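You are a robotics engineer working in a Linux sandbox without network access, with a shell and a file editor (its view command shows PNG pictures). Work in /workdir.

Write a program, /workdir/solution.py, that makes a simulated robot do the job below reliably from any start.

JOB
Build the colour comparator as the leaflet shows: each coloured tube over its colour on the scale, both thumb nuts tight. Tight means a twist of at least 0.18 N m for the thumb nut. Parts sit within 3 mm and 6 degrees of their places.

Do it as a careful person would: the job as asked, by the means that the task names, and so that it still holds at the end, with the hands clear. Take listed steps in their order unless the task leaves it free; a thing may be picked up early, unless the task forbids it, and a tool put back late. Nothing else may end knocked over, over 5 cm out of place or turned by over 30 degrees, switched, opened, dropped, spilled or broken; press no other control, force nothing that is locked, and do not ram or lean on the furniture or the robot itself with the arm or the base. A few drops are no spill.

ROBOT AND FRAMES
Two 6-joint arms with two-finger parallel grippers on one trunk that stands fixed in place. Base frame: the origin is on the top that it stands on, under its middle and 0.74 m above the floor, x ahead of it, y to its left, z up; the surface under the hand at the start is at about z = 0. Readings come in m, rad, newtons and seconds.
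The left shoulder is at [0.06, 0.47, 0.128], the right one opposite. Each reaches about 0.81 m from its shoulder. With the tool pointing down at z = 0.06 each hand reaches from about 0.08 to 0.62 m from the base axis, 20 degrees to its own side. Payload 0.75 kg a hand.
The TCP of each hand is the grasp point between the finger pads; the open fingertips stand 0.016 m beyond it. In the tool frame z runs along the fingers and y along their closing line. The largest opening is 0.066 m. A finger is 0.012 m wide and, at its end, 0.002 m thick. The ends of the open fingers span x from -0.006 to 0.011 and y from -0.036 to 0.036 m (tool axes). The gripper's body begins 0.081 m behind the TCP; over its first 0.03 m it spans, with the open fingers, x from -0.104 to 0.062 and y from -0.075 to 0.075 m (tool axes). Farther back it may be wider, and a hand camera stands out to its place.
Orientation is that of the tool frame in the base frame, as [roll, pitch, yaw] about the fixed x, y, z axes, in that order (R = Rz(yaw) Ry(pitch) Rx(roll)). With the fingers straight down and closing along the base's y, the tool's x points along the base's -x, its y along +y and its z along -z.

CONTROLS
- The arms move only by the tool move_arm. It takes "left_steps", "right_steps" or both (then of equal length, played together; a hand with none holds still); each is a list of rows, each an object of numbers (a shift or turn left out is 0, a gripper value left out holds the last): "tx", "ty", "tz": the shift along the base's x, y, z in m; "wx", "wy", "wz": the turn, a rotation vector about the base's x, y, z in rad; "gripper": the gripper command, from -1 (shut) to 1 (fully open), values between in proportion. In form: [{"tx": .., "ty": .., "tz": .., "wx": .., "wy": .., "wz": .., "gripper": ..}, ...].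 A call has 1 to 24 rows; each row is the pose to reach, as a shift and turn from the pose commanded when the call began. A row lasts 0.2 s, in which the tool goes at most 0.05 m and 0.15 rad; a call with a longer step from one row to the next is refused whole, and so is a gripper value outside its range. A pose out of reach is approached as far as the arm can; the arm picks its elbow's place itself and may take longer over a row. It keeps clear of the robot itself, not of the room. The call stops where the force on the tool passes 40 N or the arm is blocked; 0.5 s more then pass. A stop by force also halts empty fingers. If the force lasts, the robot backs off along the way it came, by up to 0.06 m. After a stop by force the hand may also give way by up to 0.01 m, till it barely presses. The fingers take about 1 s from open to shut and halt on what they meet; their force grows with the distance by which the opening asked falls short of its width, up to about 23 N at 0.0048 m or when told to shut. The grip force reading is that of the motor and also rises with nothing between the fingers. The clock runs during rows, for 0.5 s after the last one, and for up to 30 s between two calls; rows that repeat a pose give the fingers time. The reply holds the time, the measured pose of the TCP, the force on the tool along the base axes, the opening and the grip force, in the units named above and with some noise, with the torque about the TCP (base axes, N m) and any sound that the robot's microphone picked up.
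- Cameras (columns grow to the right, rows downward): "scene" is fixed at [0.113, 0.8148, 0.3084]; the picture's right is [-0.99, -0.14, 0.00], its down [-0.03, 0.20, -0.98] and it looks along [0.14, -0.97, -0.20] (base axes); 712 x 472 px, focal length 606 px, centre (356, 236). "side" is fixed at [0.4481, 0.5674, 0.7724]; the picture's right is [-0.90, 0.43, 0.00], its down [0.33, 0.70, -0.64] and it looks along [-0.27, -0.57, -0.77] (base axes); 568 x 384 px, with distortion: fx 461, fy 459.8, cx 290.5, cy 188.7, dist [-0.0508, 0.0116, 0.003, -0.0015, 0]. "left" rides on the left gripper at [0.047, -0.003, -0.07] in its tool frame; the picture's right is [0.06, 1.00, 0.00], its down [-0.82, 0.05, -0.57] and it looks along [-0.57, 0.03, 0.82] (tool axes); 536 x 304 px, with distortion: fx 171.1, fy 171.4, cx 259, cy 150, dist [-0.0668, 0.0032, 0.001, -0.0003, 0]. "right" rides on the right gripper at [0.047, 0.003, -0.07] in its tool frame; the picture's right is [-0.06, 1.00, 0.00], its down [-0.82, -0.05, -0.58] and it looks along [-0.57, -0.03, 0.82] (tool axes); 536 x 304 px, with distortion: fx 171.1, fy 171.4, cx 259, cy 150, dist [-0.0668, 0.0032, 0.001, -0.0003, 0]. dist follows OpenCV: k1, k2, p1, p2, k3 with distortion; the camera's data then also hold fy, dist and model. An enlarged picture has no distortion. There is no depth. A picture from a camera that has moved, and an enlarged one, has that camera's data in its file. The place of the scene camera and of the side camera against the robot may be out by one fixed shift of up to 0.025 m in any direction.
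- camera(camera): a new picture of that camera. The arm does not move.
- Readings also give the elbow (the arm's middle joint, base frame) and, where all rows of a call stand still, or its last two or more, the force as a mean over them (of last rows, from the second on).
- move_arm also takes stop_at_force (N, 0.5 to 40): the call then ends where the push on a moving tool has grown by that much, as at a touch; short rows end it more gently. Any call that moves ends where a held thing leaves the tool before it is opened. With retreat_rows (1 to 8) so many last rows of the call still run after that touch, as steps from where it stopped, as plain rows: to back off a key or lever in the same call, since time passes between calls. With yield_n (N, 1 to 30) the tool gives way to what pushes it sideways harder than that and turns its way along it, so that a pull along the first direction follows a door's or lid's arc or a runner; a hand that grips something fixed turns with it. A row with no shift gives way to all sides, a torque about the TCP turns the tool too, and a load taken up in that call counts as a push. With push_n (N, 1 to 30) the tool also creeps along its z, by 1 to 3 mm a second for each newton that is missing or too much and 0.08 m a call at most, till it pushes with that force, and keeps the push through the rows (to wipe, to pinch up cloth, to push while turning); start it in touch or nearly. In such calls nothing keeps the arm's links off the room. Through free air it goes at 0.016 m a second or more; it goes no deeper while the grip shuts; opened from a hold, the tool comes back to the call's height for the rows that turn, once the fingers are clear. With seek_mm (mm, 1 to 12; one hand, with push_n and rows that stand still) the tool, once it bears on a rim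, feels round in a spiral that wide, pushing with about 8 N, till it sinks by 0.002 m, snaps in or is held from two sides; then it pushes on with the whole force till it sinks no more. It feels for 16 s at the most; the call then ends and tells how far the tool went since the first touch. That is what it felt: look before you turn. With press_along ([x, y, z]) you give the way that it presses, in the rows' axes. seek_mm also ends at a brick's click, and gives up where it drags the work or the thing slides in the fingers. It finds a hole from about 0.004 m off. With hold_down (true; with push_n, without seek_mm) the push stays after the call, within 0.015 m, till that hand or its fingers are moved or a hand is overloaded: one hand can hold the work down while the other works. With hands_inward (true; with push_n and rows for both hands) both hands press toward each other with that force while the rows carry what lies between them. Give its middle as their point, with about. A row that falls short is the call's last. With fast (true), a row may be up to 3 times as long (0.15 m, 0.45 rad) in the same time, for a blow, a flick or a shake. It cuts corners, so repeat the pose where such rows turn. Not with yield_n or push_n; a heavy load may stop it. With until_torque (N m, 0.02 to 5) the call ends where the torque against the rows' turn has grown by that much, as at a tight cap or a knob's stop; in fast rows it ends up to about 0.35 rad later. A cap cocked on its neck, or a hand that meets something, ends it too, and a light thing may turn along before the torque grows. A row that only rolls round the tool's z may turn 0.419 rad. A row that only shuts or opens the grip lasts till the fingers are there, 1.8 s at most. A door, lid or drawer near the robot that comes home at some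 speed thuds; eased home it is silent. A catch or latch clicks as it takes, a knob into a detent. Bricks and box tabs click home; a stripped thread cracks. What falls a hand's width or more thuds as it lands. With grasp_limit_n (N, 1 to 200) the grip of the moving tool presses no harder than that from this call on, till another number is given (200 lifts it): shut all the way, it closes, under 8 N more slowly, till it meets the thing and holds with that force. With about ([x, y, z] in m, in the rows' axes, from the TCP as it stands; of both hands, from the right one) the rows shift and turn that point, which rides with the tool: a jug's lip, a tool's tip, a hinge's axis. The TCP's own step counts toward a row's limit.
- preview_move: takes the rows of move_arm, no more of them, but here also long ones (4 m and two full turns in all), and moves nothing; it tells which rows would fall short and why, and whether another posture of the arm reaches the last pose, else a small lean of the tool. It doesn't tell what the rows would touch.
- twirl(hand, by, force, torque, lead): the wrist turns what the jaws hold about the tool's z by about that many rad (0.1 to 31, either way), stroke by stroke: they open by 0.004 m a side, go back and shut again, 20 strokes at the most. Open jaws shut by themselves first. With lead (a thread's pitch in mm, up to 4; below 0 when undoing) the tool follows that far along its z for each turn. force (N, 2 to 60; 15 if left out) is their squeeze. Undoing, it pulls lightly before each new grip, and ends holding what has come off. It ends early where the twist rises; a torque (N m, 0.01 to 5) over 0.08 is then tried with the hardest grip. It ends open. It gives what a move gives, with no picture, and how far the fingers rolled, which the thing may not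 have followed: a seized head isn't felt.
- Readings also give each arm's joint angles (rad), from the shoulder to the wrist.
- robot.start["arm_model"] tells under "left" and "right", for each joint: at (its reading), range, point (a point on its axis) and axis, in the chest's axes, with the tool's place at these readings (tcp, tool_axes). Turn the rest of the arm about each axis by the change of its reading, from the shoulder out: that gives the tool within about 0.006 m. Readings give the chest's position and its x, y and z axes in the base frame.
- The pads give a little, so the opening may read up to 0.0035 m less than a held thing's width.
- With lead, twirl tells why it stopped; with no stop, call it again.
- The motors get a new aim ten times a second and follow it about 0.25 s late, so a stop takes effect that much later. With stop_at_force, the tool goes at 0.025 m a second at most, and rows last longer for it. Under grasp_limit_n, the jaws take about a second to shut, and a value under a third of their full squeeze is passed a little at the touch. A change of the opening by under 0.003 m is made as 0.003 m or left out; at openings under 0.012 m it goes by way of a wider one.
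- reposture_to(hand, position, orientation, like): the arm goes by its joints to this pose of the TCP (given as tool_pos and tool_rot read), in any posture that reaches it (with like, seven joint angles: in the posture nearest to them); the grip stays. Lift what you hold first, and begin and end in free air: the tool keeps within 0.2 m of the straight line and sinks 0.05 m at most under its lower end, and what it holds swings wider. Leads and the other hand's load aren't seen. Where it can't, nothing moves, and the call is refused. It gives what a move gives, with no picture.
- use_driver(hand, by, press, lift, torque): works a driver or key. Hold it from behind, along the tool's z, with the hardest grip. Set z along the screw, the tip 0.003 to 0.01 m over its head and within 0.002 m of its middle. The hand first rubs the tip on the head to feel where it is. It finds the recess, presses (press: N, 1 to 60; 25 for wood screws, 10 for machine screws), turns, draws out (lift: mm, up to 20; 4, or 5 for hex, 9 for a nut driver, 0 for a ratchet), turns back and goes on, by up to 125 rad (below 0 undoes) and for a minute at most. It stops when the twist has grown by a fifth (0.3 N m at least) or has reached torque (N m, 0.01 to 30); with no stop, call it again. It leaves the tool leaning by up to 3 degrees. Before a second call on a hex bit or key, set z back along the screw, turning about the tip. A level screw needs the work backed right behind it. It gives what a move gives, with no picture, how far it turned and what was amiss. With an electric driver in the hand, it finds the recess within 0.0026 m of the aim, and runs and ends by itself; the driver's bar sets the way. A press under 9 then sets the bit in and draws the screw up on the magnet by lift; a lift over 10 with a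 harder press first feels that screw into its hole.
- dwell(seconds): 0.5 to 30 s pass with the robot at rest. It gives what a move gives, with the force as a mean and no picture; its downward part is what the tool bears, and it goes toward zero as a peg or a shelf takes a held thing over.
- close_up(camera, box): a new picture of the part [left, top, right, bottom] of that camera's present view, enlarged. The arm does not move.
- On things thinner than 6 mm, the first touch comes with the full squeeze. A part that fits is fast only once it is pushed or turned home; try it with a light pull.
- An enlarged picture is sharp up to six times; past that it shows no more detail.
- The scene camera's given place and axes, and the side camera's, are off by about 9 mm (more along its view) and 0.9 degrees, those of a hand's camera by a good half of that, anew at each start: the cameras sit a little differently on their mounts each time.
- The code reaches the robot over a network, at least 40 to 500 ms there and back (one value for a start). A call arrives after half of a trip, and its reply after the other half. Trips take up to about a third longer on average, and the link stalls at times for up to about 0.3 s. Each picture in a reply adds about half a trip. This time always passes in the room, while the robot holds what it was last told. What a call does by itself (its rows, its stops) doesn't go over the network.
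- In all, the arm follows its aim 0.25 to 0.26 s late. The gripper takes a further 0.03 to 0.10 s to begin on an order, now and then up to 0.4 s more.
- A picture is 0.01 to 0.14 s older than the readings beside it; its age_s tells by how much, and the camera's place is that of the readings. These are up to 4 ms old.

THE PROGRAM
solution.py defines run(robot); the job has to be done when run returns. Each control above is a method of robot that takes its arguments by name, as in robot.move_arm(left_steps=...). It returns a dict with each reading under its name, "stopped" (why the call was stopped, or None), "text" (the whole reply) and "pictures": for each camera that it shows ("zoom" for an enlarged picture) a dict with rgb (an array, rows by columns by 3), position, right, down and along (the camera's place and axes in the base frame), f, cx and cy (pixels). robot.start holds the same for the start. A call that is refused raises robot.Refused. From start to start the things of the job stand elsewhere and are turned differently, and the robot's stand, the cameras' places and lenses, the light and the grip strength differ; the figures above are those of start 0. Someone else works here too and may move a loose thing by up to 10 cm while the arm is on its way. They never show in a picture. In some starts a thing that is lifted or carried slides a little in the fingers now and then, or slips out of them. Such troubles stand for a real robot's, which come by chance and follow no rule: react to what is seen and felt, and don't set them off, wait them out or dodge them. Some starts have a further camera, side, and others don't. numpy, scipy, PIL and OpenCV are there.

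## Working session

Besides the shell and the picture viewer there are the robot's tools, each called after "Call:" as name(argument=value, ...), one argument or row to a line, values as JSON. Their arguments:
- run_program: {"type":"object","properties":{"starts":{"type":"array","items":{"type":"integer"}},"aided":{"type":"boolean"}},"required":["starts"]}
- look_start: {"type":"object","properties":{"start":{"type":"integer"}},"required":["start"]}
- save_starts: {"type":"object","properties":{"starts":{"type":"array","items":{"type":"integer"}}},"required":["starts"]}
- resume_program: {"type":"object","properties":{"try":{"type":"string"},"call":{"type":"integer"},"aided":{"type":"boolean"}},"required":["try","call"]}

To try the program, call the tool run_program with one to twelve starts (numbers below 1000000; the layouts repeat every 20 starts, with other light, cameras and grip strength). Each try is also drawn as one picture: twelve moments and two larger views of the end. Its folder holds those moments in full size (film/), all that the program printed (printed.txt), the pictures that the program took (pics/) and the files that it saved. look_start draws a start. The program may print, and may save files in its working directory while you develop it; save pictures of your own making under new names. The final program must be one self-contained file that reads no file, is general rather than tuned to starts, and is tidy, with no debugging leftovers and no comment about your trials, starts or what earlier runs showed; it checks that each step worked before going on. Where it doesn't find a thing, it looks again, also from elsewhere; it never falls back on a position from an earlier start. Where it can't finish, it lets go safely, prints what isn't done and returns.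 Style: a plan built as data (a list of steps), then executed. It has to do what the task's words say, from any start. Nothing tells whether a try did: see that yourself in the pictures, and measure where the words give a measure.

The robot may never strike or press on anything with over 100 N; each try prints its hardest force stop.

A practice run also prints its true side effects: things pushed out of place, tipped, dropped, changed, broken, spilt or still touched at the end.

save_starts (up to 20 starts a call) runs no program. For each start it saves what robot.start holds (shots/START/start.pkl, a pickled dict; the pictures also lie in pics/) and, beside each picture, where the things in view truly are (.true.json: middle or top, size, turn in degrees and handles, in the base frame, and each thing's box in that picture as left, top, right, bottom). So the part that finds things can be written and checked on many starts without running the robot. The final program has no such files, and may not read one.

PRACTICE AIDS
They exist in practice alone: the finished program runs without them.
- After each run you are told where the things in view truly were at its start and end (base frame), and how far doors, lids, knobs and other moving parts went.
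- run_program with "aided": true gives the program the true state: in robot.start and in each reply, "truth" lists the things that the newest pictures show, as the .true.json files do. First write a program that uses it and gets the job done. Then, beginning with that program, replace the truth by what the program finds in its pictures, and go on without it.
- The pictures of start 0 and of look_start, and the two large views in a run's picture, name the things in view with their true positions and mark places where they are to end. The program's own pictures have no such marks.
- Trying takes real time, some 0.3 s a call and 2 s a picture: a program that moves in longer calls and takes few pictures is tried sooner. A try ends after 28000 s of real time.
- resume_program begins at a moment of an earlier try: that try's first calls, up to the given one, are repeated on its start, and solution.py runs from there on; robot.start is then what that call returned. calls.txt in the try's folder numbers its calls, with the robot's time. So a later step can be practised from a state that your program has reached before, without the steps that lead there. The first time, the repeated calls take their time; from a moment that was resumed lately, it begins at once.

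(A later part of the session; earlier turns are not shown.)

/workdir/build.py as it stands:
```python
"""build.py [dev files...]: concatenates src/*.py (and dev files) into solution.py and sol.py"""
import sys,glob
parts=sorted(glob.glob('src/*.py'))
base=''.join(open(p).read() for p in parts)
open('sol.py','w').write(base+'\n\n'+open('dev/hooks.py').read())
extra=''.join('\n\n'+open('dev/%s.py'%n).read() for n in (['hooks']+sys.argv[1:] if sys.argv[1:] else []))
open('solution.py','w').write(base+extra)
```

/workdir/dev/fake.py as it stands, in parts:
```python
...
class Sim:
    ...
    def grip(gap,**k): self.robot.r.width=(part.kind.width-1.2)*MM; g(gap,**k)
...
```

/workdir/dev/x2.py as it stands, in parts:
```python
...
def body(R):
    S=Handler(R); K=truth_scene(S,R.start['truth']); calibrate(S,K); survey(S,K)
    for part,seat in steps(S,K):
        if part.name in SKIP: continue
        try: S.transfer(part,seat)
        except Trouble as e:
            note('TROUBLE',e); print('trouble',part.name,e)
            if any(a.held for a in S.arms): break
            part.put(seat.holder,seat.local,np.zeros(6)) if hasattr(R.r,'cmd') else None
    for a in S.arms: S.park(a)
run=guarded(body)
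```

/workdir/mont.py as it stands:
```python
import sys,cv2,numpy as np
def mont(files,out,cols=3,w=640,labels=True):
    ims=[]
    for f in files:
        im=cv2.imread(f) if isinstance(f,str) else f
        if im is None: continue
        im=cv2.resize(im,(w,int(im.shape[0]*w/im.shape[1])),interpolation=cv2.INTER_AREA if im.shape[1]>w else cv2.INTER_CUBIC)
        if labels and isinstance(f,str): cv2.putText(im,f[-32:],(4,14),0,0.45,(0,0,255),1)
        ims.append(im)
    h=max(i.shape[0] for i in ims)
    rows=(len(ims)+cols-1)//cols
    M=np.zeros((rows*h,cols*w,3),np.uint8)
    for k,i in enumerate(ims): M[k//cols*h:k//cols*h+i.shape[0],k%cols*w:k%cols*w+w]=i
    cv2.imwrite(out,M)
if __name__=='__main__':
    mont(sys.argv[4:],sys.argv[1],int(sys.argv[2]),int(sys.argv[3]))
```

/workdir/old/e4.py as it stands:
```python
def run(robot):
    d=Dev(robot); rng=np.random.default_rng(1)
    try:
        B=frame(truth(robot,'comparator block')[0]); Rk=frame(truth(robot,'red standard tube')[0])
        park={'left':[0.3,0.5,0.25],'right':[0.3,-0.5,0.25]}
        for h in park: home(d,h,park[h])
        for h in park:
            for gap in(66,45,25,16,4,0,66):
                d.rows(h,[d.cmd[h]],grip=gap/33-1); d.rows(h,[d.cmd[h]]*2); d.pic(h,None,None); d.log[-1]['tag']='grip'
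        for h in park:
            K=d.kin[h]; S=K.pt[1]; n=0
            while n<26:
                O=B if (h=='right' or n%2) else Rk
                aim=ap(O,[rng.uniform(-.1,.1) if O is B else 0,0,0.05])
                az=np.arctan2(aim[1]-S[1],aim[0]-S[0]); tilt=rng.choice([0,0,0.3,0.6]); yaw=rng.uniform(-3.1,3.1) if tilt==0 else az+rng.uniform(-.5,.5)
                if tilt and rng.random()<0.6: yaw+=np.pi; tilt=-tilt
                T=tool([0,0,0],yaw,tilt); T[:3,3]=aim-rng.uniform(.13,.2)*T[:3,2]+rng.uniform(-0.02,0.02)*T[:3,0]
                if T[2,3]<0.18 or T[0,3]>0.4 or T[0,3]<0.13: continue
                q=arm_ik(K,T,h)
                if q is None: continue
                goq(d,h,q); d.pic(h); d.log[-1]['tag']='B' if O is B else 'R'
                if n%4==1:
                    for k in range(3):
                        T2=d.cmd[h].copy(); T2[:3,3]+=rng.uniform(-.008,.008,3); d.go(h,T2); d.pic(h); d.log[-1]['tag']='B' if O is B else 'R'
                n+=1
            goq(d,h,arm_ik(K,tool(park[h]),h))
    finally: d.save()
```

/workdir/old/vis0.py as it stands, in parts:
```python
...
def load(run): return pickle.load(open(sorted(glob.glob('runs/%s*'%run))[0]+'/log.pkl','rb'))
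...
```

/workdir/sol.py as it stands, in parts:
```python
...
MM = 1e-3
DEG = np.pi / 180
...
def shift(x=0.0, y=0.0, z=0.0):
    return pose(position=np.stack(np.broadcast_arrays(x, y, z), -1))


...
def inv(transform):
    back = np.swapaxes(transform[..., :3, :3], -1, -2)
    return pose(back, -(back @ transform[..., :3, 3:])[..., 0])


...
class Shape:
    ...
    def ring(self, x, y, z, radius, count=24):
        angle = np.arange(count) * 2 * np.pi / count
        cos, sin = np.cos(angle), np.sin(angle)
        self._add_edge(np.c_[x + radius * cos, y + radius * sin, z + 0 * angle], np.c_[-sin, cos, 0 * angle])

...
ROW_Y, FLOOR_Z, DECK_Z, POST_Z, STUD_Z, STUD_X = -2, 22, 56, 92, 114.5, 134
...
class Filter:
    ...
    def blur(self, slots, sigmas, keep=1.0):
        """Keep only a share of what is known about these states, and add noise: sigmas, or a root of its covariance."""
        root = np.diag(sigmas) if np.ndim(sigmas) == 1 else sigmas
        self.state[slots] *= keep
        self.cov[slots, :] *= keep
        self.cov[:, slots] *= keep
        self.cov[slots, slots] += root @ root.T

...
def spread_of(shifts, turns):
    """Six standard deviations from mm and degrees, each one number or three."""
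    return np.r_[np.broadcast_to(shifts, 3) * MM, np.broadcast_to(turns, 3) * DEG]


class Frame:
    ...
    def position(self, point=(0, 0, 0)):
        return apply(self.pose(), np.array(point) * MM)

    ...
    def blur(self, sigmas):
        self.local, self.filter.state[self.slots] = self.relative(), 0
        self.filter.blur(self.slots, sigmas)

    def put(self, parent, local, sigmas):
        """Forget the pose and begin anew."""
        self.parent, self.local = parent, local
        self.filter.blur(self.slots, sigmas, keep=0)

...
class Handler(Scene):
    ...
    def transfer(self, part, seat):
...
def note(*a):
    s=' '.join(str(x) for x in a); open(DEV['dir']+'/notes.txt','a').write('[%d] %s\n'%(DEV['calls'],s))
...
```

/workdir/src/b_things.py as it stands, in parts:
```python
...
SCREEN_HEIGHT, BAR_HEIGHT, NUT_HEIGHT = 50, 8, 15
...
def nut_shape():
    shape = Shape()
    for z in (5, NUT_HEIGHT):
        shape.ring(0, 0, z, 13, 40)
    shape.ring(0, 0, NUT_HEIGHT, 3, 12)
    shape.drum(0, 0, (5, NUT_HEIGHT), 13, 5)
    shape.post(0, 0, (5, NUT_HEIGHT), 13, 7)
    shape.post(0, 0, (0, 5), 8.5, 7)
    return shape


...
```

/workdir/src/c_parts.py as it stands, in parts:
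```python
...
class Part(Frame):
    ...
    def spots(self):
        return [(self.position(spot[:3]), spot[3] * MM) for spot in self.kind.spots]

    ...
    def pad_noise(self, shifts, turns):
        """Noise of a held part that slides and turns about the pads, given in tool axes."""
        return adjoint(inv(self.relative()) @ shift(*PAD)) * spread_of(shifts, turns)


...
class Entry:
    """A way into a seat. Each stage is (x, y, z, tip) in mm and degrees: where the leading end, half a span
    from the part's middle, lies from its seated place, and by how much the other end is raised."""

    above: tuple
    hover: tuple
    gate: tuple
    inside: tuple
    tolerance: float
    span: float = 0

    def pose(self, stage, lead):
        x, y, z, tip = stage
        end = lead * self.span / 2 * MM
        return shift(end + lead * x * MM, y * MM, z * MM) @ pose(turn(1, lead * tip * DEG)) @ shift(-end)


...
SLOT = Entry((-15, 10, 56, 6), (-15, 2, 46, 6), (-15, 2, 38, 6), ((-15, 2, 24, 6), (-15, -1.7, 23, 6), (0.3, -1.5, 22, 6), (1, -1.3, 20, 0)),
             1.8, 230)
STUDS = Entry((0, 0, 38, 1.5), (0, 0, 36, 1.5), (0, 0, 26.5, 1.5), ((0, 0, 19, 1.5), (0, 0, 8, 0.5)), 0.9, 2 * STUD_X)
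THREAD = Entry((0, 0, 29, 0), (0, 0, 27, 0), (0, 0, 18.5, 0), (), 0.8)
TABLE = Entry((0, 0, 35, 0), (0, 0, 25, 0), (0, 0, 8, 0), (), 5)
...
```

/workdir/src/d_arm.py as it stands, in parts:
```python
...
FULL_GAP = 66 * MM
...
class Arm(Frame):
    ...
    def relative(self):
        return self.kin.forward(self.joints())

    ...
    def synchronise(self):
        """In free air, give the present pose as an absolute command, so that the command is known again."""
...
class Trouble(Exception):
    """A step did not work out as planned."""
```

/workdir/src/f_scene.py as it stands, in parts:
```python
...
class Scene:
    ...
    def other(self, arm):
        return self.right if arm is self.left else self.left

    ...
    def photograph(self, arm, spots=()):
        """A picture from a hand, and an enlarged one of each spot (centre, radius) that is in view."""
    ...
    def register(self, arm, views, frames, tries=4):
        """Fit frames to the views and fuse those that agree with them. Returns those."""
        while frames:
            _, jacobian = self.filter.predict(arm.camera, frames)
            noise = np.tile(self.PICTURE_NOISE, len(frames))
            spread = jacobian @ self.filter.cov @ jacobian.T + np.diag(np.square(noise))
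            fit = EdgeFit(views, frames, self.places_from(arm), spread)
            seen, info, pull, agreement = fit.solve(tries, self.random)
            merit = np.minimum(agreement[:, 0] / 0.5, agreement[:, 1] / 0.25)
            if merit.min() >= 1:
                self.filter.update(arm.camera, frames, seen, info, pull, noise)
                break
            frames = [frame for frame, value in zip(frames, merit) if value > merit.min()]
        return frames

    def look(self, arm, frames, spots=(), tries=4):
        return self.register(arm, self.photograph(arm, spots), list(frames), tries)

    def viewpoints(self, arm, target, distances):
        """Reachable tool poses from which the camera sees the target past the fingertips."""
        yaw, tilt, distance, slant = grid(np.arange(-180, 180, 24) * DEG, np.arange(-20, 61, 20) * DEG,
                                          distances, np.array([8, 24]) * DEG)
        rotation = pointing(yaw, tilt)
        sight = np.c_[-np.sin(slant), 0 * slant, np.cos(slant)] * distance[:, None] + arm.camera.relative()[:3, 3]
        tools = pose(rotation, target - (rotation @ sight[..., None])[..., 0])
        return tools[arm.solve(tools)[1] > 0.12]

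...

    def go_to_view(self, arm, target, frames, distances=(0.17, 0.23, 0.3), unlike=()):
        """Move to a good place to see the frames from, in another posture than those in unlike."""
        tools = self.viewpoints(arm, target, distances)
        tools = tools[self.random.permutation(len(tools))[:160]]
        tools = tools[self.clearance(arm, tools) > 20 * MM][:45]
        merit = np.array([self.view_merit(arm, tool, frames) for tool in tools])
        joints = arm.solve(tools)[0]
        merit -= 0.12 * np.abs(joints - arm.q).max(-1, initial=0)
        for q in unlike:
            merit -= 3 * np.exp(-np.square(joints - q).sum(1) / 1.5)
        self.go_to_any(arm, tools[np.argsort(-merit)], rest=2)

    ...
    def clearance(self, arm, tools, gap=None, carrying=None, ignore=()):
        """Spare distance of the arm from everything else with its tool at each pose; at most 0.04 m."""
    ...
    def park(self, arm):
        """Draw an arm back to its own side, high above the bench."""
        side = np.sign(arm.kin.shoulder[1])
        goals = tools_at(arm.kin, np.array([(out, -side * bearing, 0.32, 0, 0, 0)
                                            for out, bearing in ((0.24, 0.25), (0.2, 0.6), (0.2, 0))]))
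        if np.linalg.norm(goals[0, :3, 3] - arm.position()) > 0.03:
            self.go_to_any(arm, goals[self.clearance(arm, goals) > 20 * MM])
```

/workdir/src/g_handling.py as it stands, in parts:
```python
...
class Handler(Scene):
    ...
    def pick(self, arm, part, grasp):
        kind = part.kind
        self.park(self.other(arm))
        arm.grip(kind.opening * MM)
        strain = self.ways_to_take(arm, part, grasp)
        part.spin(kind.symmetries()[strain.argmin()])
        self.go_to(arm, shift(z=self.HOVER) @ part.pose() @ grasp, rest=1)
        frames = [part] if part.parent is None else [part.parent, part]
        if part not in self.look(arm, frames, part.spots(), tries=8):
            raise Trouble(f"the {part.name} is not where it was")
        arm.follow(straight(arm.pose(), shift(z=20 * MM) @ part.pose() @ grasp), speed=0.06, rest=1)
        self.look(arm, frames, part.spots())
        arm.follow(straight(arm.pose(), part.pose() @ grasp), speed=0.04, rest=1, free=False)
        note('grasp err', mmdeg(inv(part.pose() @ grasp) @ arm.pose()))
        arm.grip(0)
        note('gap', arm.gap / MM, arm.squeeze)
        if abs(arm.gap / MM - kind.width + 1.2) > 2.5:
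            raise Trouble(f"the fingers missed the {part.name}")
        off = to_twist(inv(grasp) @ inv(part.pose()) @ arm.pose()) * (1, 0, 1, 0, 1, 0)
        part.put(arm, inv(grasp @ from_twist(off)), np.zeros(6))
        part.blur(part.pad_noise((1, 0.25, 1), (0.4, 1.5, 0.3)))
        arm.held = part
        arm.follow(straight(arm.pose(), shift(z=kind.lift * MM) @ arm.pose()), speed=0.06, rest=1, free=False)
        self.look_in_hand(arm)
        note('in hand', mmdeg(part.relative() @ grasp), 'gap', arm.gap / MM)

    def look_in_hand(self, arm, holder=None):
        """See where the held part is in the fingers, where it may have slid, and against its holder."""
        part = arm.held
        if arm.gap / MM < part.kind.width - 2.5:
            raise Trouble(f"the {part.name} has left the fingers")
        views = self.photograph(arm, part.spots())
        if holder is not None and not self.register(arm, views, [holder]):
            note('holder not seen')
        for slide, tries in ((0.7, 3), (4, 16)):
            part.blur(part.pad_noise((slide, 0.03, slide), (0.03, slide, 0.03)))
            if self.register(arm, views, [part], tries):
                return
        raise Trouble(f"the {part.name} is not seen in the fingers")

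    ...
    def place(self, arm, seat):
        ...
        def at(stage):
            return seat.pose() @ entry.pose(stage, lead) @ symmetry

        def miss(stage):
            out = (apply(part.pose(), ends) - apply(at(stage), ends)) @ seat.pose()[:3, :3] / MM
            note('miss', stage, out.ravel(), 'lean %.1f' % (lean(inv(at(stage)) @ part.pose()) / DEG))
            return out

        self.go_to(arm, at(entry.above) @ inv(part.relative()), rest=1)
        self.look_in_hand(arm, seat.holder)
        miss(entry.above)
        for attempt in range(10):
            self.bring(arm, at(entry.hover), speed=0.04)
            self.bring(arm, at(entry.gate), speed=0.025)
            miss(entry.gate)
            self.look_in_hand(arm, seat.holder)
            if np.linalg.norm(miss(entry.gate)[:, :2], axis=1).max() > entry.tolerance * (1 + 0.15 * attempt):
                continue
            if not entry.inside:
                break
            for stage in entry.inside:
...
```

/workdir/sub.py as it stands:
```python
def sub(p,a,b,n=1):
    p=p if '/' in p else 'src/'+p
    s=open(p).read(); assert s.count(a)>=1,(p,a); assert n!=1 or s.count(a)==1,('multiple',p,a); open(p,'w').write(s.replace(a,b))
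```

```bash
cd /workdir && cut -c1-200 runs/011_start9/notes.txt | tail -22; ls runs/011_start9/*.jpg | tail -3
```

```text
[19] left q [-1.34  0.72  0.66  0.01  1.76  2.29] off [ 12.37   2.58  -1.2   -6.8    0.9  -55.01] sd [ 4.32  9.47 10.44  3.34  6.83  9.99] block [199.57 -61.6    0.01  -0.01   0.   -92.05]
[22] fit 10 0.0s block 0.93/0.87/512 d[ 0.2 -0.8  0.1 -0.3  0.1 -0. ] | finger 1.00/1.00/33 d[-0. -0. -0. -0. -0. -0.] | finger 1.00/1.00/33 d[-0.   0.  -0.1 -0.  -0.  -0. ]
[22] left q [-1.22  0.53  1.07 -0.27  1.32 -2.17] off [ 14.55   1.66  -0.08  -5.96  -1.95 -47.91] sd [ 3.6   9.22 10.08  3.02  5.26  7.83] block [200.78 -61.68   0.    -0.01   0.   -92.33]
[24] fit 11 0.4s block 0.73/0.59/652 d[-1.2 -2.7  0.9 -0.2  0.  -0.3] | finger 0.94/0.93/33 d[-0. -0. -0. -0.  0. -0.] | finger 1.00/1.00/33 d[-0.   0.  -0.1 -0.   0.  -0. ]
[24] left q [-1.6  -0.11  2.21  0.71  0.53 -1.02] off [ 14.6   13.38  -4.52  -6.22   6.29 -49.23] sd [2.93 5.26 9.26 2.69 2.49 4.4 ] block [200.34 -61.12   0.06  -0.     0.04 -92.35]
[28] fit 12 0.0s rack 0.89/0.70/403 d[-0.6  3.4 -0.7 -0.2  0.1  1. ]
[31] fit 13 0.0s rack 0.92/0.86/349 d[-0.3 -0.2 -1.  -0.1  0.3  0. ]
[35] fit 14 0.3s rest 0.84/0.51/112 d[-10.2  -4.1  -0.1  -0.2   0.1  -0.2] | bar 0.89/0.89/489 d[-10.   -3.6  -0.2  -0.3   0.1  -0.2] | screen 0.82/0.82/284 d[-10.9  -3.9  -0.2  -0.5   0.1  -0.1]
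[39] fit 15 0.1s rest 0.94/0.65/96 d[ 0.9  0.6 -1.6  0.6 -0.4  0.2] | bar 0.96/0.91/556 d[ 0.7  1.9 -1.1  0.6 -0.4  0.3] | screen 0.74/0.54/256 d[ 1.5  1.7 -0.7  0.4 -0.3  0.1]
[40] == screen right strain 1.7 tilt 0 at [ 2.  0. 53.]
[45] fit 16 0.0s rest 0.84/0.58/81 d[-0.2  1.6  0.1  0.2  0.1  0.1] | screen 0.78/0.81/190 d[ 0.  -1.1  0.3 -0.3 -0.   0.1]
[49] fit 17 0.1s rest 0.70/0.19/83 d[-0.  -0.4  0.1 -0.  -0.  -0. ] | screen 0.72/0.24/192 d[0.  0.7 0.1 0.  0.  0.1]
[49] fit 18 0.0s screen 0.71/0.24/192 d[ 0.3  0.8  0.2  0.1 -0.1  0.1]
[50] grasp err [-0.64 -0.07  0.07  0.1  -0.09 -0.04]
[51] gap 1.7999999999999998 26.9
[55] fit 19 0.0s screen 0.85/0.77/169 d[-0.4 -0.  -0.2 -0.   0.2 -0.1]
[55] in hand [ 0.51 -0.01 -0.88  0.01  0.01  0.06] gap 1.7999999999999998
[59] fit 20 0.1s block 0.77/0.24/334 d[ 0.5  0.3  0.  -0.   0.1  0.1]
[59] holder not seen
[59] fit 21 0.1s screen 0.76/0.25/170 d[-0.4 -0.1  0.2 -0.2 -0.1 -0. ]
[59] fit 22 0.3s screen 0.72/0.09/174 d[-0.1 -0.2  2.3 -0.1 -0.8 -0. ]
[59] TROUBLE the screen is not seen in the fingers
runs/011_start9/fit020.jpg
runs/011_start9/fit021.jpg
runs/011_start9/fit022.jpg
```

```bash
cd /workdir && python3 mont.py v/a.png 2 950 runs/011_start9/fit018.jpg runs/011_start9/fit019.jpg runs/011_start9/fit020.jpg runs/011_start9/fit021.jpg
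```

```text
(no output)
```

View /workdir/v/a.png

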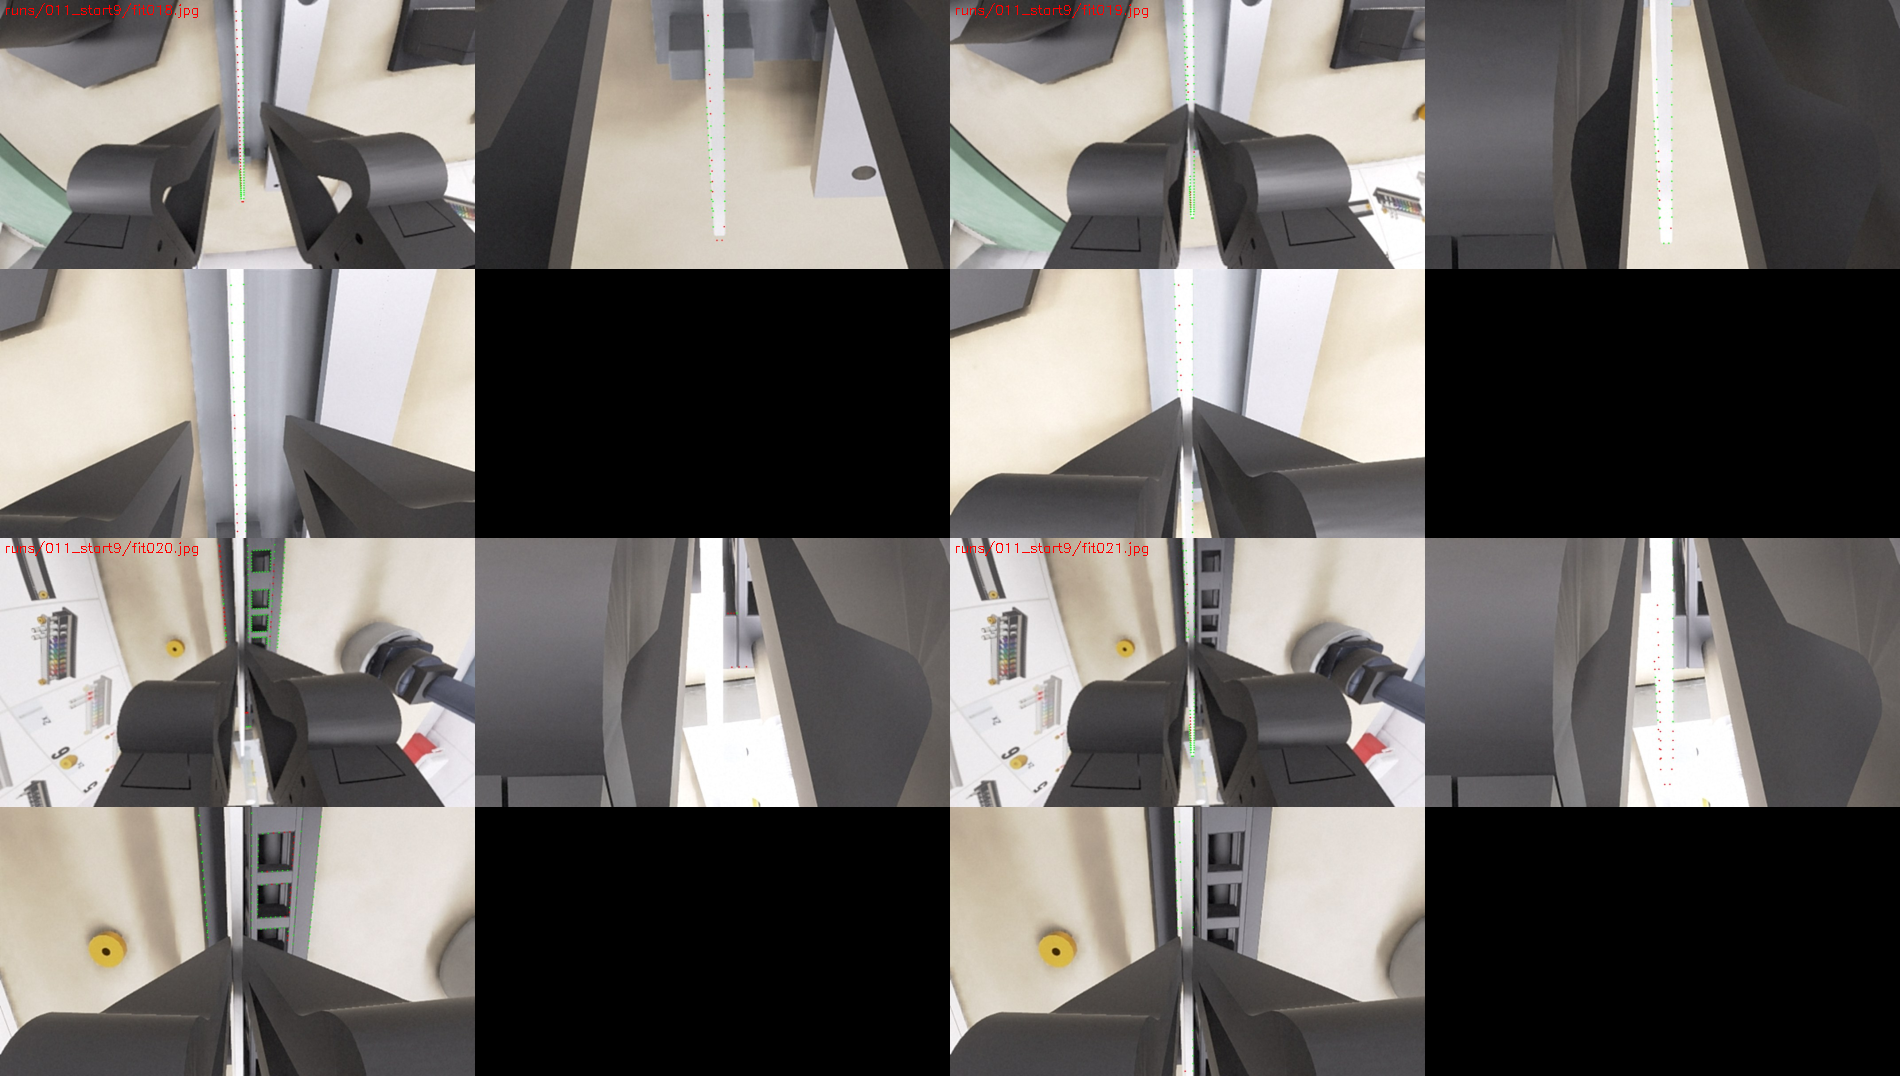

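```bash
cd /workdir && python3 - <<'EOF'
from sub import sub
f='c_parts.py'
sub(f,"    span: float = 0\n","    watched: bool = False\n    span: float = 0\n")
sub(f,"1.8, 230)","1.8, True, 230)"); sub(f,"0.9, 2 * STUD_X)","0.9, True, 2 * STUD_X)"); sub(f,"(), 0.8)","(), 0.8, True)")
f='f_scene.py'
sub(f,"agreement[:, 1] / 0.25)","agreement[:, 1] / 0.15)")
sub(f,"""    def go_to_view(self, arm, target, frames, distances=(0.17, 0.23, 0.3), unlike=()):
        \"\"\"Move to a good place to see the frames from, in another posture than those in unlike.\"\"\"
        tools = self.viewpoints(arm, target, distances)
        tools = tools[self.random.permutation(len(tools))[:160]]
        tools = tools[self.clearance(arm, tools) > 20 * MM][:45]
""","""    def go_to_view(self, arm, target, frames, distances=(0.17, 0.23, 0.3), unlike=()):
        \"\"\"Move to a good place to see the frames from, in another posture than those in unlike.\"\"\"
        tools = self.viewpoints(arm, target, distances)
        tools = tools[self.random.permutation(len(tools))[:300]]
        tools = tools[self.clearance(arm, tools) > 20 * MM][:90]
        if self.other(arm).held:
            tools = tools[self.clearance(arm, shift(z=0.05) @ tools) > 20 * MM]
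""")
sub(f,"np.arange(-20, 61, 20) * DEG","np.arange(-20, 81, 20) * DEG")
f='g_handling.py'
sub(f,"""        self.look_in_hand(arm)
        note('in hand'""","""        self.check_grip(arm)
        self.look(arm, [part], part.spots())
        note('in hand'""")
sub(f,'''    def look_in_hand(self, arm, holder=None):
        """See where the held part is in the fingers, where it may have slid, and against its holder."""
        part = arm.held
        if arm.gap / MM < part.kind.width - 2.5:
            raise Trouble(f"the {part.name} has left the fingers")
        views = self.photograph(arm, part.spots())
        if holder is not None and not self.register(arm, views, [holder]):
            note('holder not seen')
        for slide, tries in ((0.7, 3), (4, 16)):
            part.blur(part.pad_noise((slide, 0.03, slide), (0.03, slide, 0.03)))
            if self.register(arm, views, [part], tries):
                return
''','''    def check_grip(self, arm):
        if arm.gap / MM < arm.held.kind.width - 2.5:
            raise Trouble(f"the {arm.held.name} has left the fingers")

    def look_in_hand(self, arm, seat):
        """See where the held part is, which may have slid in the fingers, against its seat."""
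        part, eyes = arm.held, self.other(arm) if seat.entry.watched else arm
        self.check_grip(arm)
        if eyes is not arm:
            self.look(arm, [seat.holder])
        views = self.photograph(eyes, part.spots())
        if seat.holder is not None and not self.register(eyes, views, [seat.holder]):
            note('holder not seen')
        for slide, tries in ((0.7, 3), (4, 16)):
            part.blur(part.pad_noise((slide, 0.03, slide), (0.03, slide, 0.03)))
            if self.register(eyes, views, [part], tries):
                return
''')
sub(f,"self.look_in_hand(arm, seat.holder)","self.look_in_hand(arm, seat)",n=0)
sub(f,"""@ inv(part.relative()), rest=1)
        self.look_in_hand""","""@ inv(part.relative()), rest=1)
        if entry.watched:
            self.other(arm).grip(FULL_GAP)
            self.go_to_view(self.other(arm), part.position(), [part, seat.holder], (0.2, 0.26, 0.33))
        self.look_in_hand""")
sub(f,"        self.park(self.other(arm))\n","        self.park(self.other(arm))\n")
EOF
python3 build.py aided x2 && export OMP_NUM_THREADS=1 OPENBLAS_NUM_THREADS=1 && time python3 dev/fake.py 9 && grep -E 'TROUBLE|relay' v/notes.txt
```

```text
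calls 247 cpu 15
9 rows 1704
real	0m15.680s
user	0m15.090s
sys	0m0.391s
```

Call:
run_program(
  starts=[9],
  aided=true,
)

```text
start 9: the program ran to its end; ended at 503 s after 439 calls; force stops 0; side effects: none; picture: runs/012_start9/film.png
truly, at the start (base frame, m): comparator block middle [0.193, -0.062, 0.057], turned -93.0 degrees; red standard tube middle [0.152, 0.228, 0.04], turned -85.0 degrees; orange standard tube middle [0.088, 0.272, 0.04], turned -85.0 degrees; yellow standard tube middle [0.212, 0.233, 0.04], turned -85.0 degrees; green standard tube middle [0.097, 0.173, 0.04], turned -85.0 degrees; teal standard tube middle [0.157, 0.178, 0.04], turned -85.0 degrees; blue standard tube middle [0.092, 0.222, 0.04], turned -85.0 degrees; purple standard tube middle [0.148, 0.278, 0.04], turned -85.0 degrees; long sample cell middle [0.207, 0.283, 0.064], turned -85.0 degrees; long sample cell middle [0.216, 0.184, 0.064], turned -85.0 degrees; milky screen middle [0.204, -0.362, 0.029], turned 169.0 degrees; top bar middle [0.213, -0.315, 0.018], turned 169.0 degrees; thumb nut middle [0.102, -0.179, 0.008], turned -46.0 degrees; thumb nut middle [0.308, -0.041, 0.008], turned -39.0 degrees; leaflet middle [0.502, -0.038, 0.133], turned -98.0 degrees; tube block middle [0.152, 0.228, 0.014], turned -85.0 degrees
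truly, at the end (base frame, m): comparator block middle [0.193, -0.062, 0.057], turned -93.0 degrees; red standard tube middle [0.196, 0.045, 0.057], turned 71.0 degrees; orange standard tube middle [0.196, 0.022, 0.057], turned -78.0 degrees; yellow standard tube middle [0.194, -0.002, 0.057], turned 57.0 degrees; green standard tube middle [0.193, -0.027, 0.057], turned -78.0 degrees; teal standard tube middle [0.192, -0.05, 0.057], turned -168.0 degrees; blue standard tube middle [0.191, -0.075, 0.057], turned -78.0 degrees; purple standard tube middle [0.189, -0.098, 0.057], turned -137.0 degrees; long sample cell middle [0.207, 0.283, 0.064], turned -85.0 degrees; long sample cell middle [0.216, 0.184, 0.064], turned -85.0 degrees; milky screen middle [0.205, -0.062, 0.047], turned -93.0 degrees; top bar middle [0.19, -0.061, 0.098], turned -93.0 degrees; thumb nut middle [0.104, -0.181, 0.008], turned -62.0 degrees; thumb nut middle [0.308, -0.041, 0.008], turned -39.0 degrees; parts rest middle [0.208, -0.338, 0.01], turned 169.0 degrees; tube block middle [0.152, 0.228, 0.014], turned -85.0 degrees
trouble nut the right arm was stopped: stopped in row 6 (right hand): the held thing left the tool; the commanded pose is now the measured one
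calls 439 cpu 27
```

```bash
cd /workdir && cat > nt.sh <<'EOF'
#!/bin/bash
# nt.sh run from-pattern to-pattern: compact notes
sed -n "/$2/,/$3/p" runs/$1/notes.txt | sed -E 's/ +/ /g; s/\[ /[/g; s/ \]/]/g; s/-0\.( |\])/0\1/g; s/ 0\.( |\])/ 0\1/g' | cut -c1-${4:-170}
EOF
chmod +x nt.sh; ./nt.sh 012_start9 '== screen' '== red'; ./nt.sh 012_start9 '== bar' 'TROUBLE'
```

```text
[40] == screen right strain 1.7 tilt 0 at [2. 0 53.]
[45] fit 15 0.2s rest 0.79/0.59/81 d[0.3 0.8 0.2 0 0. 0] | screen 0.55/0.42/190 d[-0.3 -0.5 0.3 0.1 0 0.2]
[49] fit 16 0.1s rest 0.73/0.52/81 d[0. 0 0.3 0 0 0] | screen 0.48/0.39/192 d[-0.1 0.1 0.2 0.2 -0.1 0.1]
[49] fit 17 0.1s rest 0.74/0.42/73 d[-0.1 0.1 0.1 0 0 -0.1]
[50] grasp err [-0.69 0.1 0.35 0.07 -0.04 -0.21]
[51] gap 1.7999999999999998 27.4
[55] fit 18 0.0s screen 0.82/0.71/171 d[0 0 -0.1 -0.1 -0.2 -0.2]
[55] in hand [0.84 0.04 -1.34 0.07 -0.36 0.15] gap 1.7999999999999998
[59] fit 19 0.0s block 0.85/0.64/200 d[0.9 0.2 0 0.1 -0.1 0]
[63] fit 20 0.0s block 0.83/0.71/939 d[0 -0.4 0.4 -0.2 0 0.2]
[63] fit 21 0.0s screen 0.91/0.80/443 d[0.6 -0.2 0.2 0 0.3 0]
[63] miss (-15, 10, 56, 6) [-1.32 0.12 1.08 -1.4 -0.12 1.85] lean 0.3
[65] miss (-15, 2, 38, 6) [-0.7 0.1 -1. -0.88 -0.35 0.76] lean 0.5
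[66] fit 22 0.0s block 0.81/0.60/180 d[-0.5 0.1 0.2 0.1 0.1 0]
[70] fit 23 0.0s block 0.82/0.75/939 d[-0.5 -0.3 -0.3 -0.1 0.1 0.1]
[70] fit 24 0.0s screen 0.84/0.61/449 d[0.6 0.2 -1. 0 0.1 0.2]
[70] miss (-15, 2, 38, 6) [-0.72 0.04 -1.67 -0.83 -0.64 -0.54] lean 0.3
[72] fit 25 0.0s block 0.75/0.65/186 d[0 0 0. 0.1 0 0]
[76] fit 26 0.1s block 0.77/0.75/615 d[-0.4 -0.1 -0.2 -0.1 0 0.1]
[76] fit 27 0.0s screen 0.84/0.66/435 d[-0.4 0.2 -0.2 -0.1 -0.1 0]
[76] miss (-15, 2, 24, 6) [0.08 -0.44 0.05 -0.08 -0.58 1.69] lean 0.4
[78] fit 28 0.0s block 0.83/0.65/181 d[0.1 0 0 0 0. 0]
[82] fit 29 0.0s block 0.77/0.73/603 d[-0.4 -0.1 -0.2 -0.1 0 0.1]
[82] fit 30 0.0s screen 0.82/0.44/442 d[0.2 0.2 0 -0.1 0 0]
[82] miss (-15, -1.7, 23, 6) [1.58 -0.14 -0.39 1.73 1.88 -1.71] lean 0.3
[84] fit 31 0.0s block 0.88/0.78/160 d[0.1 0.1 -0.1 0 0 0.1]
[88] fit 32 0.0s block 0.75/0.65/671 d[-0.4 0 -0.2 0 0. 0.1]
[88] fit 33 0.0s screen 0.80/0.62/406 d[0.3 0 0.3 0 -0.1 0]
[88] miss (0.3, -1.5, 22, 6) [-0.2 0.96 1.13 -0.23 1.08 1.45] lean 0.1
[90] fit 34 0.0s block 0.69/0.54/174 d[0.2 -0.1 0.2 0.1 -0.1 -0.1]
[94] fit 35 0.1s block 0.72/0.67/605 d[-0.5 0 -0.1 0.1 0 0.1]
[94] fit 36 0.0s screen 0.86/0.69/441 d[0.2 -0.4 0.4 0 0 0]
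[94] miss (1, -1.3, 20, 0) [0.63 1. -1.36 0.64 1.1 -3.05] lean 0.4
[96] miss (0, 0, 0, 0) [-0.65 0.32 -0.81 -0.65 0 -0.88] lean 0.1
[102] fit 37 0.0s block 0.81/0.63/464 d[-0.1 0.1 0.5 0.2 0 0.] | screen 0.74/0.63/166 d[0.9 0.6 -0.4 0.5 -0.1 0.1]
[102] seated True [0.94 0.49 -0.87 0.4 -0.12 0.08]
[102] == red left strain 1.3 tilt 0 at [2. 0 69.]
[373] == bar right strain 1.2 tilt 0 at [-2. 0 12.]
[378] fit 114 0.1s rest 0.72/0.66/60 d[0 1.2 -0.2 0.2 0 0.2] | bar 1.00/1.00/167 d[0 0.7 0 0.2 0 0.1]
[381] fit 115 0.1s rest 0.72/0.68/58 d[0.1 0.2 -0.1 0 0 0] | bar 0.97/0.92/162 d[0.1 -0.2 0 0. 0 0.]
[382] grasp err [0.71 -0.07 0.63 0 0.11 0.14]
[383] gap 29.6 27.0
[386] fit 116 0.0s bar 0.99/0.96/156 d[0.1 0.1 0 -0.1 0.2 0.1]
[386] in hand [-0.7 -0.07 -1.55 -0.13 -0.45 -0.13] gap 29.6
[390] fit 117 0.0s block 1.00/1.00/22 d[0. -0.1 0 0 0 0]
[394] fit 118 0.0s block 0.74/0.59/306 d[-0.2 0.4 -0.7 0 0.1 0]
[394] fit 119 0.0s bar 0.97/0.99/324 d[-0.8 -0.2 0.5 -0.5 -0.2 -0.1]
[394] miss (0, 0, 38, 1.5) [-0.41 -0.56 -0.13 -0.43 -0.85 0.65] lean 0.4
[396] miss (0, 0, 26.5, 1.5) [0.41 -1. -0.92 0.42 -1.03 -1.47] lean 0.2
[397] fit 120 0.0s block 1.00/1.00/21 d[-0.1 0.2 0.1 0 0. 0]
[401] fit 121 0.0s block 0.77/0.69/358 d[-0.2 0.2 0 -0.1 0 0.1]
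[401] fit 122 0.0s bar 0.95/0.83/315 d[0.6 0.2 -0.7 -0.1 0.1 0]
[401] miss (0, 0, 26.5, 1.5) [1.04 -0.95 -1.43 1.07 -1.15 -2.37] lean 0.3
[403] miss (0, 0, 26.5, 1.5) [-0.08 0.57 0.23 -0.07 -0.1 0.14] lean 0.2
[404] fit 123 0.0s block 1.00/1.00/22 d[0. 0 0 0 0 0]
[408] fit 124 0.0s block 0.76/0.71/360 d[-0.3 0.1 0.1 0 0 0.1]
[408] fit 125 0.0s bar 0.95/0.83/316 d[-0.1 0.1 0.2 0 0 0]
[408] miss (0, 0, 26.5, 1.5) [-0.12 0.69 0.19 -0.12 -0.16 0.4] lean 0.2
[410] fit 126 0.0s block 1.00/1.00/21 d[-0.1 0.2 0.1 0 0. 0]
[414] fit 127 0.0s block 0.79/0.73/364 d[-0.2 0.1 0.1 -0.1 0 0.1]
[414] fit 128 0.0s bar 0.93/0.87/319 d[-0.1 0.1 0.3 0 0 0]
[414] miss (0, 0, 19, 1.5) [-0.01 -0.49 0.12 -0.03 -0.28 0.76] lean 0.2
[416] fit 129 0.0s block 0.92/0.74/25 d[-0.2 0 0.1 0 0. 0]
[420] fit 130 0.1s block 0.72/0.65/338 d[-0.1 0.1 0.3 -0.1 0 0.1]
[420] fit 131 0.0s bar 0.93/0.92/347 d[-0.1 0.2 0.2 0 0 0]
[420] miss (0, 0, 8, 0.5) [0.27 0.56 -1.51 0.26 1.17 -0.37] lean 0.3
[422] miss (0, 0, 0, 0) [-0.53 -0.11 1.07 -0.54 -0.62 -0.65] lean 0.4
[427] fit 132 0.0s block 0.97/0.97/92 d[0.1 0.2 -0.3 0 0 -0.1] | bar 0.93/0.75/120 d[0. -0.1 0.3 0.2 0 0]
[427] seated True [-0.03 -0.28 0.56 0.2 0.07 0.03]
[427] == nut right strain 2.8 tilt 0 at [2. 0 20.]
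[432] fit 133 0.0s nut 0.87/0.81/166 d[5.8 -4.7 -1.1 -0.1 0.1 0]
[435] fit 134 0.0s nut 0.88/0.85/164 d[0.2 0.1 0 0 0 0]
[436] grasp err [-0.18 -1.1 0.78 0.23 0.06 0.25]
[437] gap 25.0 27.8
[438] TROUBLE the right arm was stopped: stopped in row 6 (right hand): the held thing left the tool; the commanded pose is now the measured one
```

```bash
cd /workdir && tail -8 runs/012_start9/calls.txt | cut -c1-250; python3 - <<'EOF'
import pickle
L=pickle.load(open('runs/012_start9/log.pkl','rb'))
for i in range(436,440):
    n,k,r=L[i]; print(i,n,r['text'][:520].replace('\n',' | ')); print([ (round(s['tz'],4),s.get('gripper')) for s in k.get('right_steps',[])])
EOF
ls runs/012_start9/film; python3 mont.py v/a.png 1 1400 runs/012_start9/fit134.jpg
```

```text
432 492.2 s close_up
433 493.5 s move_arm
434 493.7 s camera
435 493.9 s close_up
436 495.9 s move_arm
437 497.3 s move_arm
438 499.7 s move_arm
439 503.4 s move_arm
436 move_arm t: 495.9 | left_tool_pos: [0.2892, 0.4113, 0.2487] | left_tool_rot: [3.133, -0.005, 2.829] | left_ft_force: [3.7, -1.7, 1.0] | left_moment: [-0.11, -0.15, 0.02] | left_finger_gap: 0.066 | left_grasp_force: 0.1 | left_joint angles: [0.258, -0.4, 0.0, 1.901, -0.009, 1.644, -0.056] | left_elbow: [0.0001, 0.4859, 0.4281] | right_tool_pos: [0.1124, -0.1902, 0.0192] | right_tool_rot: [-3.115, -0.049, -2.421] | right_ft_force: [-0.4, 1.2, 3.0] | right_moment: [-0.2, 0.08, -0.05] | right_finger_gap: 0.0464 | right_grasp_force: 0.1 | right_joint angles:
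[(-0.0033, None), (-0.0089, None), (-0.0148, None), (-0.0186, None), (-0.0201, None), (-0.0201, None)]
437 move_arm t: 497.3 | left_tool_pos: [0.2891, 0.4113, 0.2484] | left_tool_rot: [3.133, -0.005, 2.829] | left_ft_force: [3.0, -2.0, 0.3] | left_mean force: [3.59, -1.09, 0.93] | left_moment: [-0.04, -0.1, -0.04] | left_finger_gap: 0.066 | left_grasp_force: 0.0 | left_joint angles: [0.258, -0.4, 0.0, 1.902, -0.009, 1.646, -0.056] | left_elbow: [0.0001, 0.4859, 0.4281] | right_tool_pos: [0.1123, -0.1906, 0.0189] | right_tool_rot: [-3.117, -0.053, -2.417] | right_ft_force: [-1.5, -2.8, 5.7] | right_mean force: [-0.18, -0.54, 5.02] | right_moment: [0.03, 0.0
[(0.0, -1.0), (0.0, -1.0)]
438 move_arm t: 499.7 | left_tool_pos: [0.289, 0.4114, 0.2484] | left_tool_rot: [3.133, -0.005, 2.829] | left_ft_force: [-0.6, -0.2, 1.0] | left_moment: [0.03, 0.07, 0.02] | left_finger_gap: 0.066 | left_grasp_force: 0.0 | left_joint angles: [0.258, -0.401, 0.0, 1.902, -0.009, 1.646, -0.056] | left_elbow: [0.0001, 0.4859, 0.4281] | right_tool_pos: [0.1138, -0.19, 0.0442] | right_tool_rot: [-3.112, -0.05, -2.417] | right_ft_force: [0.4, -0.2, -1.2] | right_moment: [0.2, -0.03, -0.01] | right_finger_gap: 0.0 | right_grasp_force: 19.2 | right_joint angles: [1.
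[(0.0051, None), (0.0138, None), (0.0238, None), (0.0302, None), (0.0328, None), (0.0328, None)]
439 move_arm t: 503.4 | left_tool_pos: [0.2891, 0.4114, 0.2484] | left_tool_rot: [3.133, -0.005, 2.829] | left_ft_force: [-1.2, -0.1, -0.2] | left_moment: [0.01, 0.08, 0.01] | left_finger_gap: 0.066 | left_grasp_force: 0.0 | left_joint angles: [0.258, -0.4, 0.0, 1.902, -0.009, 1.646, -0.056] | left_elbow: [0.0001, 0.4859, 0.4281] | right_tool_pos: [0.2816, -0.4156, 0.2481] | right_tool_rot: [3.131, -0.051, -2.925] | right_ft_force: [5.7, 1.4, 1.7] | right_moment: [-0.04, -0.12, 0.0] | right_finger_gap: 0.0 | right_grasp_force: 20.1 | right_joint angles: [0.
[(0.0194, None), (0.052, None), (0.0911, None), (0.1302, None), (0.1694, None), (0.2079, None), (0.2053, None), (0.205, None), (0.2047, None), (0.2044, None), (0.2041, None), (0.2039, None), (0.2036, None), (0.2035, None), (0.2035, None)]
00_0s.png
01_31s.png
02_61s.png
03_85s.png
04_109s.png
05_142s.png
06_180s.png
07_229s.png
08_284s.png
09_335s.png
10_419s.png
11_503s.png
```

View /workdir/v/a.png

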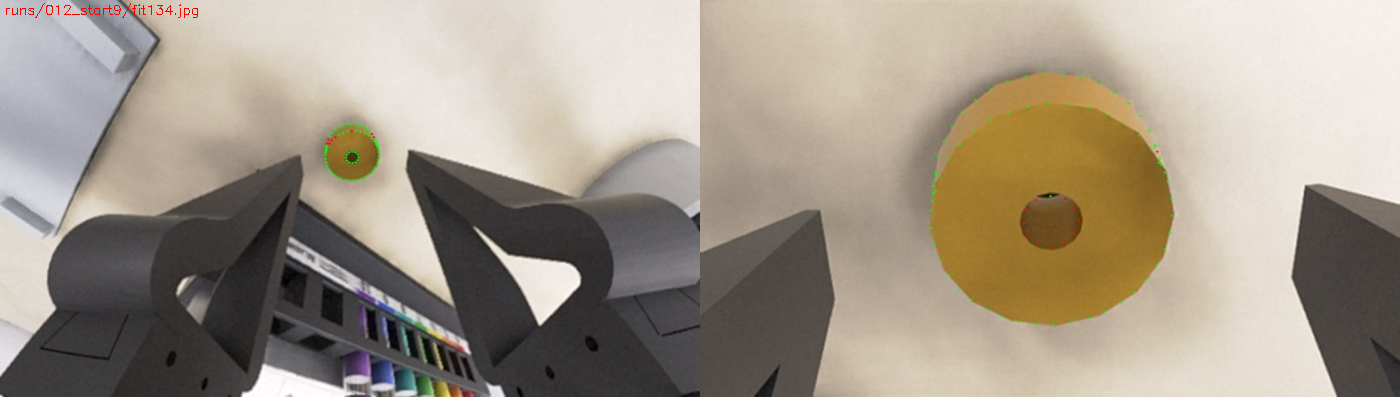

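```bash
cd /workdir && python3 - <<'EOF'
from sub import sub
sub('b_things.py',"shape.ring(0, 0, NUT_HEIGHT, 3, 12)","shape.ring(0, 0, NUT_HEIGHT, 3.3, 12)")
sub('dev/x2.py',"""        try: S.transfer(part,seat)
        except Trouble as e:
            note('TROUBLE',e); print('trouble',part.name,e)
            if any(a.held for a in S.arms): break
            part.put(seat.holder,seat.local,np.zeros(6)) if hasattr(R.r,'cmd') else None
""","""        for k in range(3):
            was=(part.parent,part.relative())
            try: S.transfer(part,seat); break
            except Trouble as e:
                note('TROUBLE',e); print('trouble',part.name,e)
                for a in S.arms:
                    if a.held and a.gap<part.kind.width*MM-0.0025:
                        a.held=None; a.grip(0.05); a.synchronise(); part.put(*was,spread_of((4,4,0.2),(0.1,0.1,0.01)))
                if any(a.held for a in S.arms): return
                if hasattr(R.r,'cmd'): part.put(seat.holder,seat.local,np.zeros(6)); break
""")
sub('dev/x2.py',"SKIP=()","SKIP=('red','orange','yellow','green','teal','blue')")
EOF
python3 build.py aided x2
```

```text
(no output)
```

Call:
run_program(
  starts=[9],
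  aided=true,
)

```text
start 9: the program ran to its end; ended at 382 s after 314 calls; force stops 0; side effects: none; picture: runs/013_start9/film.png
truly, at the start (base frame, m): comparator block middle [0.193, -0.062, 0.057], turned -93.0 degrees; red standard tube middle [0.152, 0.228, 0.04], turned -85.0 degrees; orange standard tube middle [0.088, 0.272, 0.04], turned -85.0 degrees; yellow standard tube middle [0.212, 0.233, 0.04], turned -85.0 degrees; green standard tube middle [0.097, 0.173, 0.04], turned -85.0 degrees; teal standard tube middle [0.157, 0.178, 0.04], turned -85.0 degrees; blue standard tube middle [0.092, 0.222, 0.04], turned -85.0 degrees; purple standard tube middle [0.148, 0.278, 0.04], turned -85.0 degrees; long sample cell middle [0.207, 0.283, 0.064], turned -85.0 degrees; long sample cell middle [0.216, 0.184, 0.064], turned -85.0 degrees; milky screen middle [0.204, -0.362, 0.029], turned 169.0 degrees; top bar middle [0.213, -0.315, 0.018], turned 169.0 degrees; thumb nut middle [0.102, -0.179, 0.008], turned -46.0 degrees; thumb nut middle [0.308, -0.041, 0.008], turned -39.0 degrees; leaflet middle [0.502, -0.038, 0.133], turned -98.0 degrees; tube block middle [0.152, 0.228, 0.014], turned -85.0 degrees
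truly, at the end (base frame, m): comparator block middle [0.193, -0.062, 0.057], turned -93.0 degrees; red standard tube middle [0.152, 0.228, 0.04], turned -85.0 degrees; orange standard tube middle [0.088, 0.272, 0.04], turned -85.0 degrees; yellow standard tube middle [0.212, 0.233, 0.04], turned -85.0 degrees; green standard tube middle [0.097, 0.173, 0.04], turned -85.0 degrees; teal standard tube middle [0.157, 0.178, 0.04], turned -85.0 degrees; blue standard tube middle [0.092, 0.222, 0.04], turned -85.0 degrees; purple standard tube middle [0.189, -0.098, 0.057], turned -79.0 degrees; long sample cell middle [0.188, -0.131, 0.081], turned -108.0 degrees; long sample cell middle [0.186, -0.161, 0.081], turned -33.0 degrees; milky screen middle [0.205, -0.064, 0.047], turned -93.0 degrees; top bar middle [0.192, -0.062, 0.098], turned -93.0 degrees; thumb nut middle [0.106, -0.182, 0.008], turned -45.0 degrees; thumb nut middle [0.308, -0.043, 0.008], turned -47.0 degrees; parts rest middle [0.209, -0.337, 0.01], turned 168.0 degrees; tube block middle [0.152, 0.228, 0.014], turned -85.0 degrees
trouble nut the right arm was stopped: stopped in row 6 (right hand): the held thing left the tool; the commanded pose is now the measured one
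trouble nut the nut has left the fingers
calls 314 cpu 24
```

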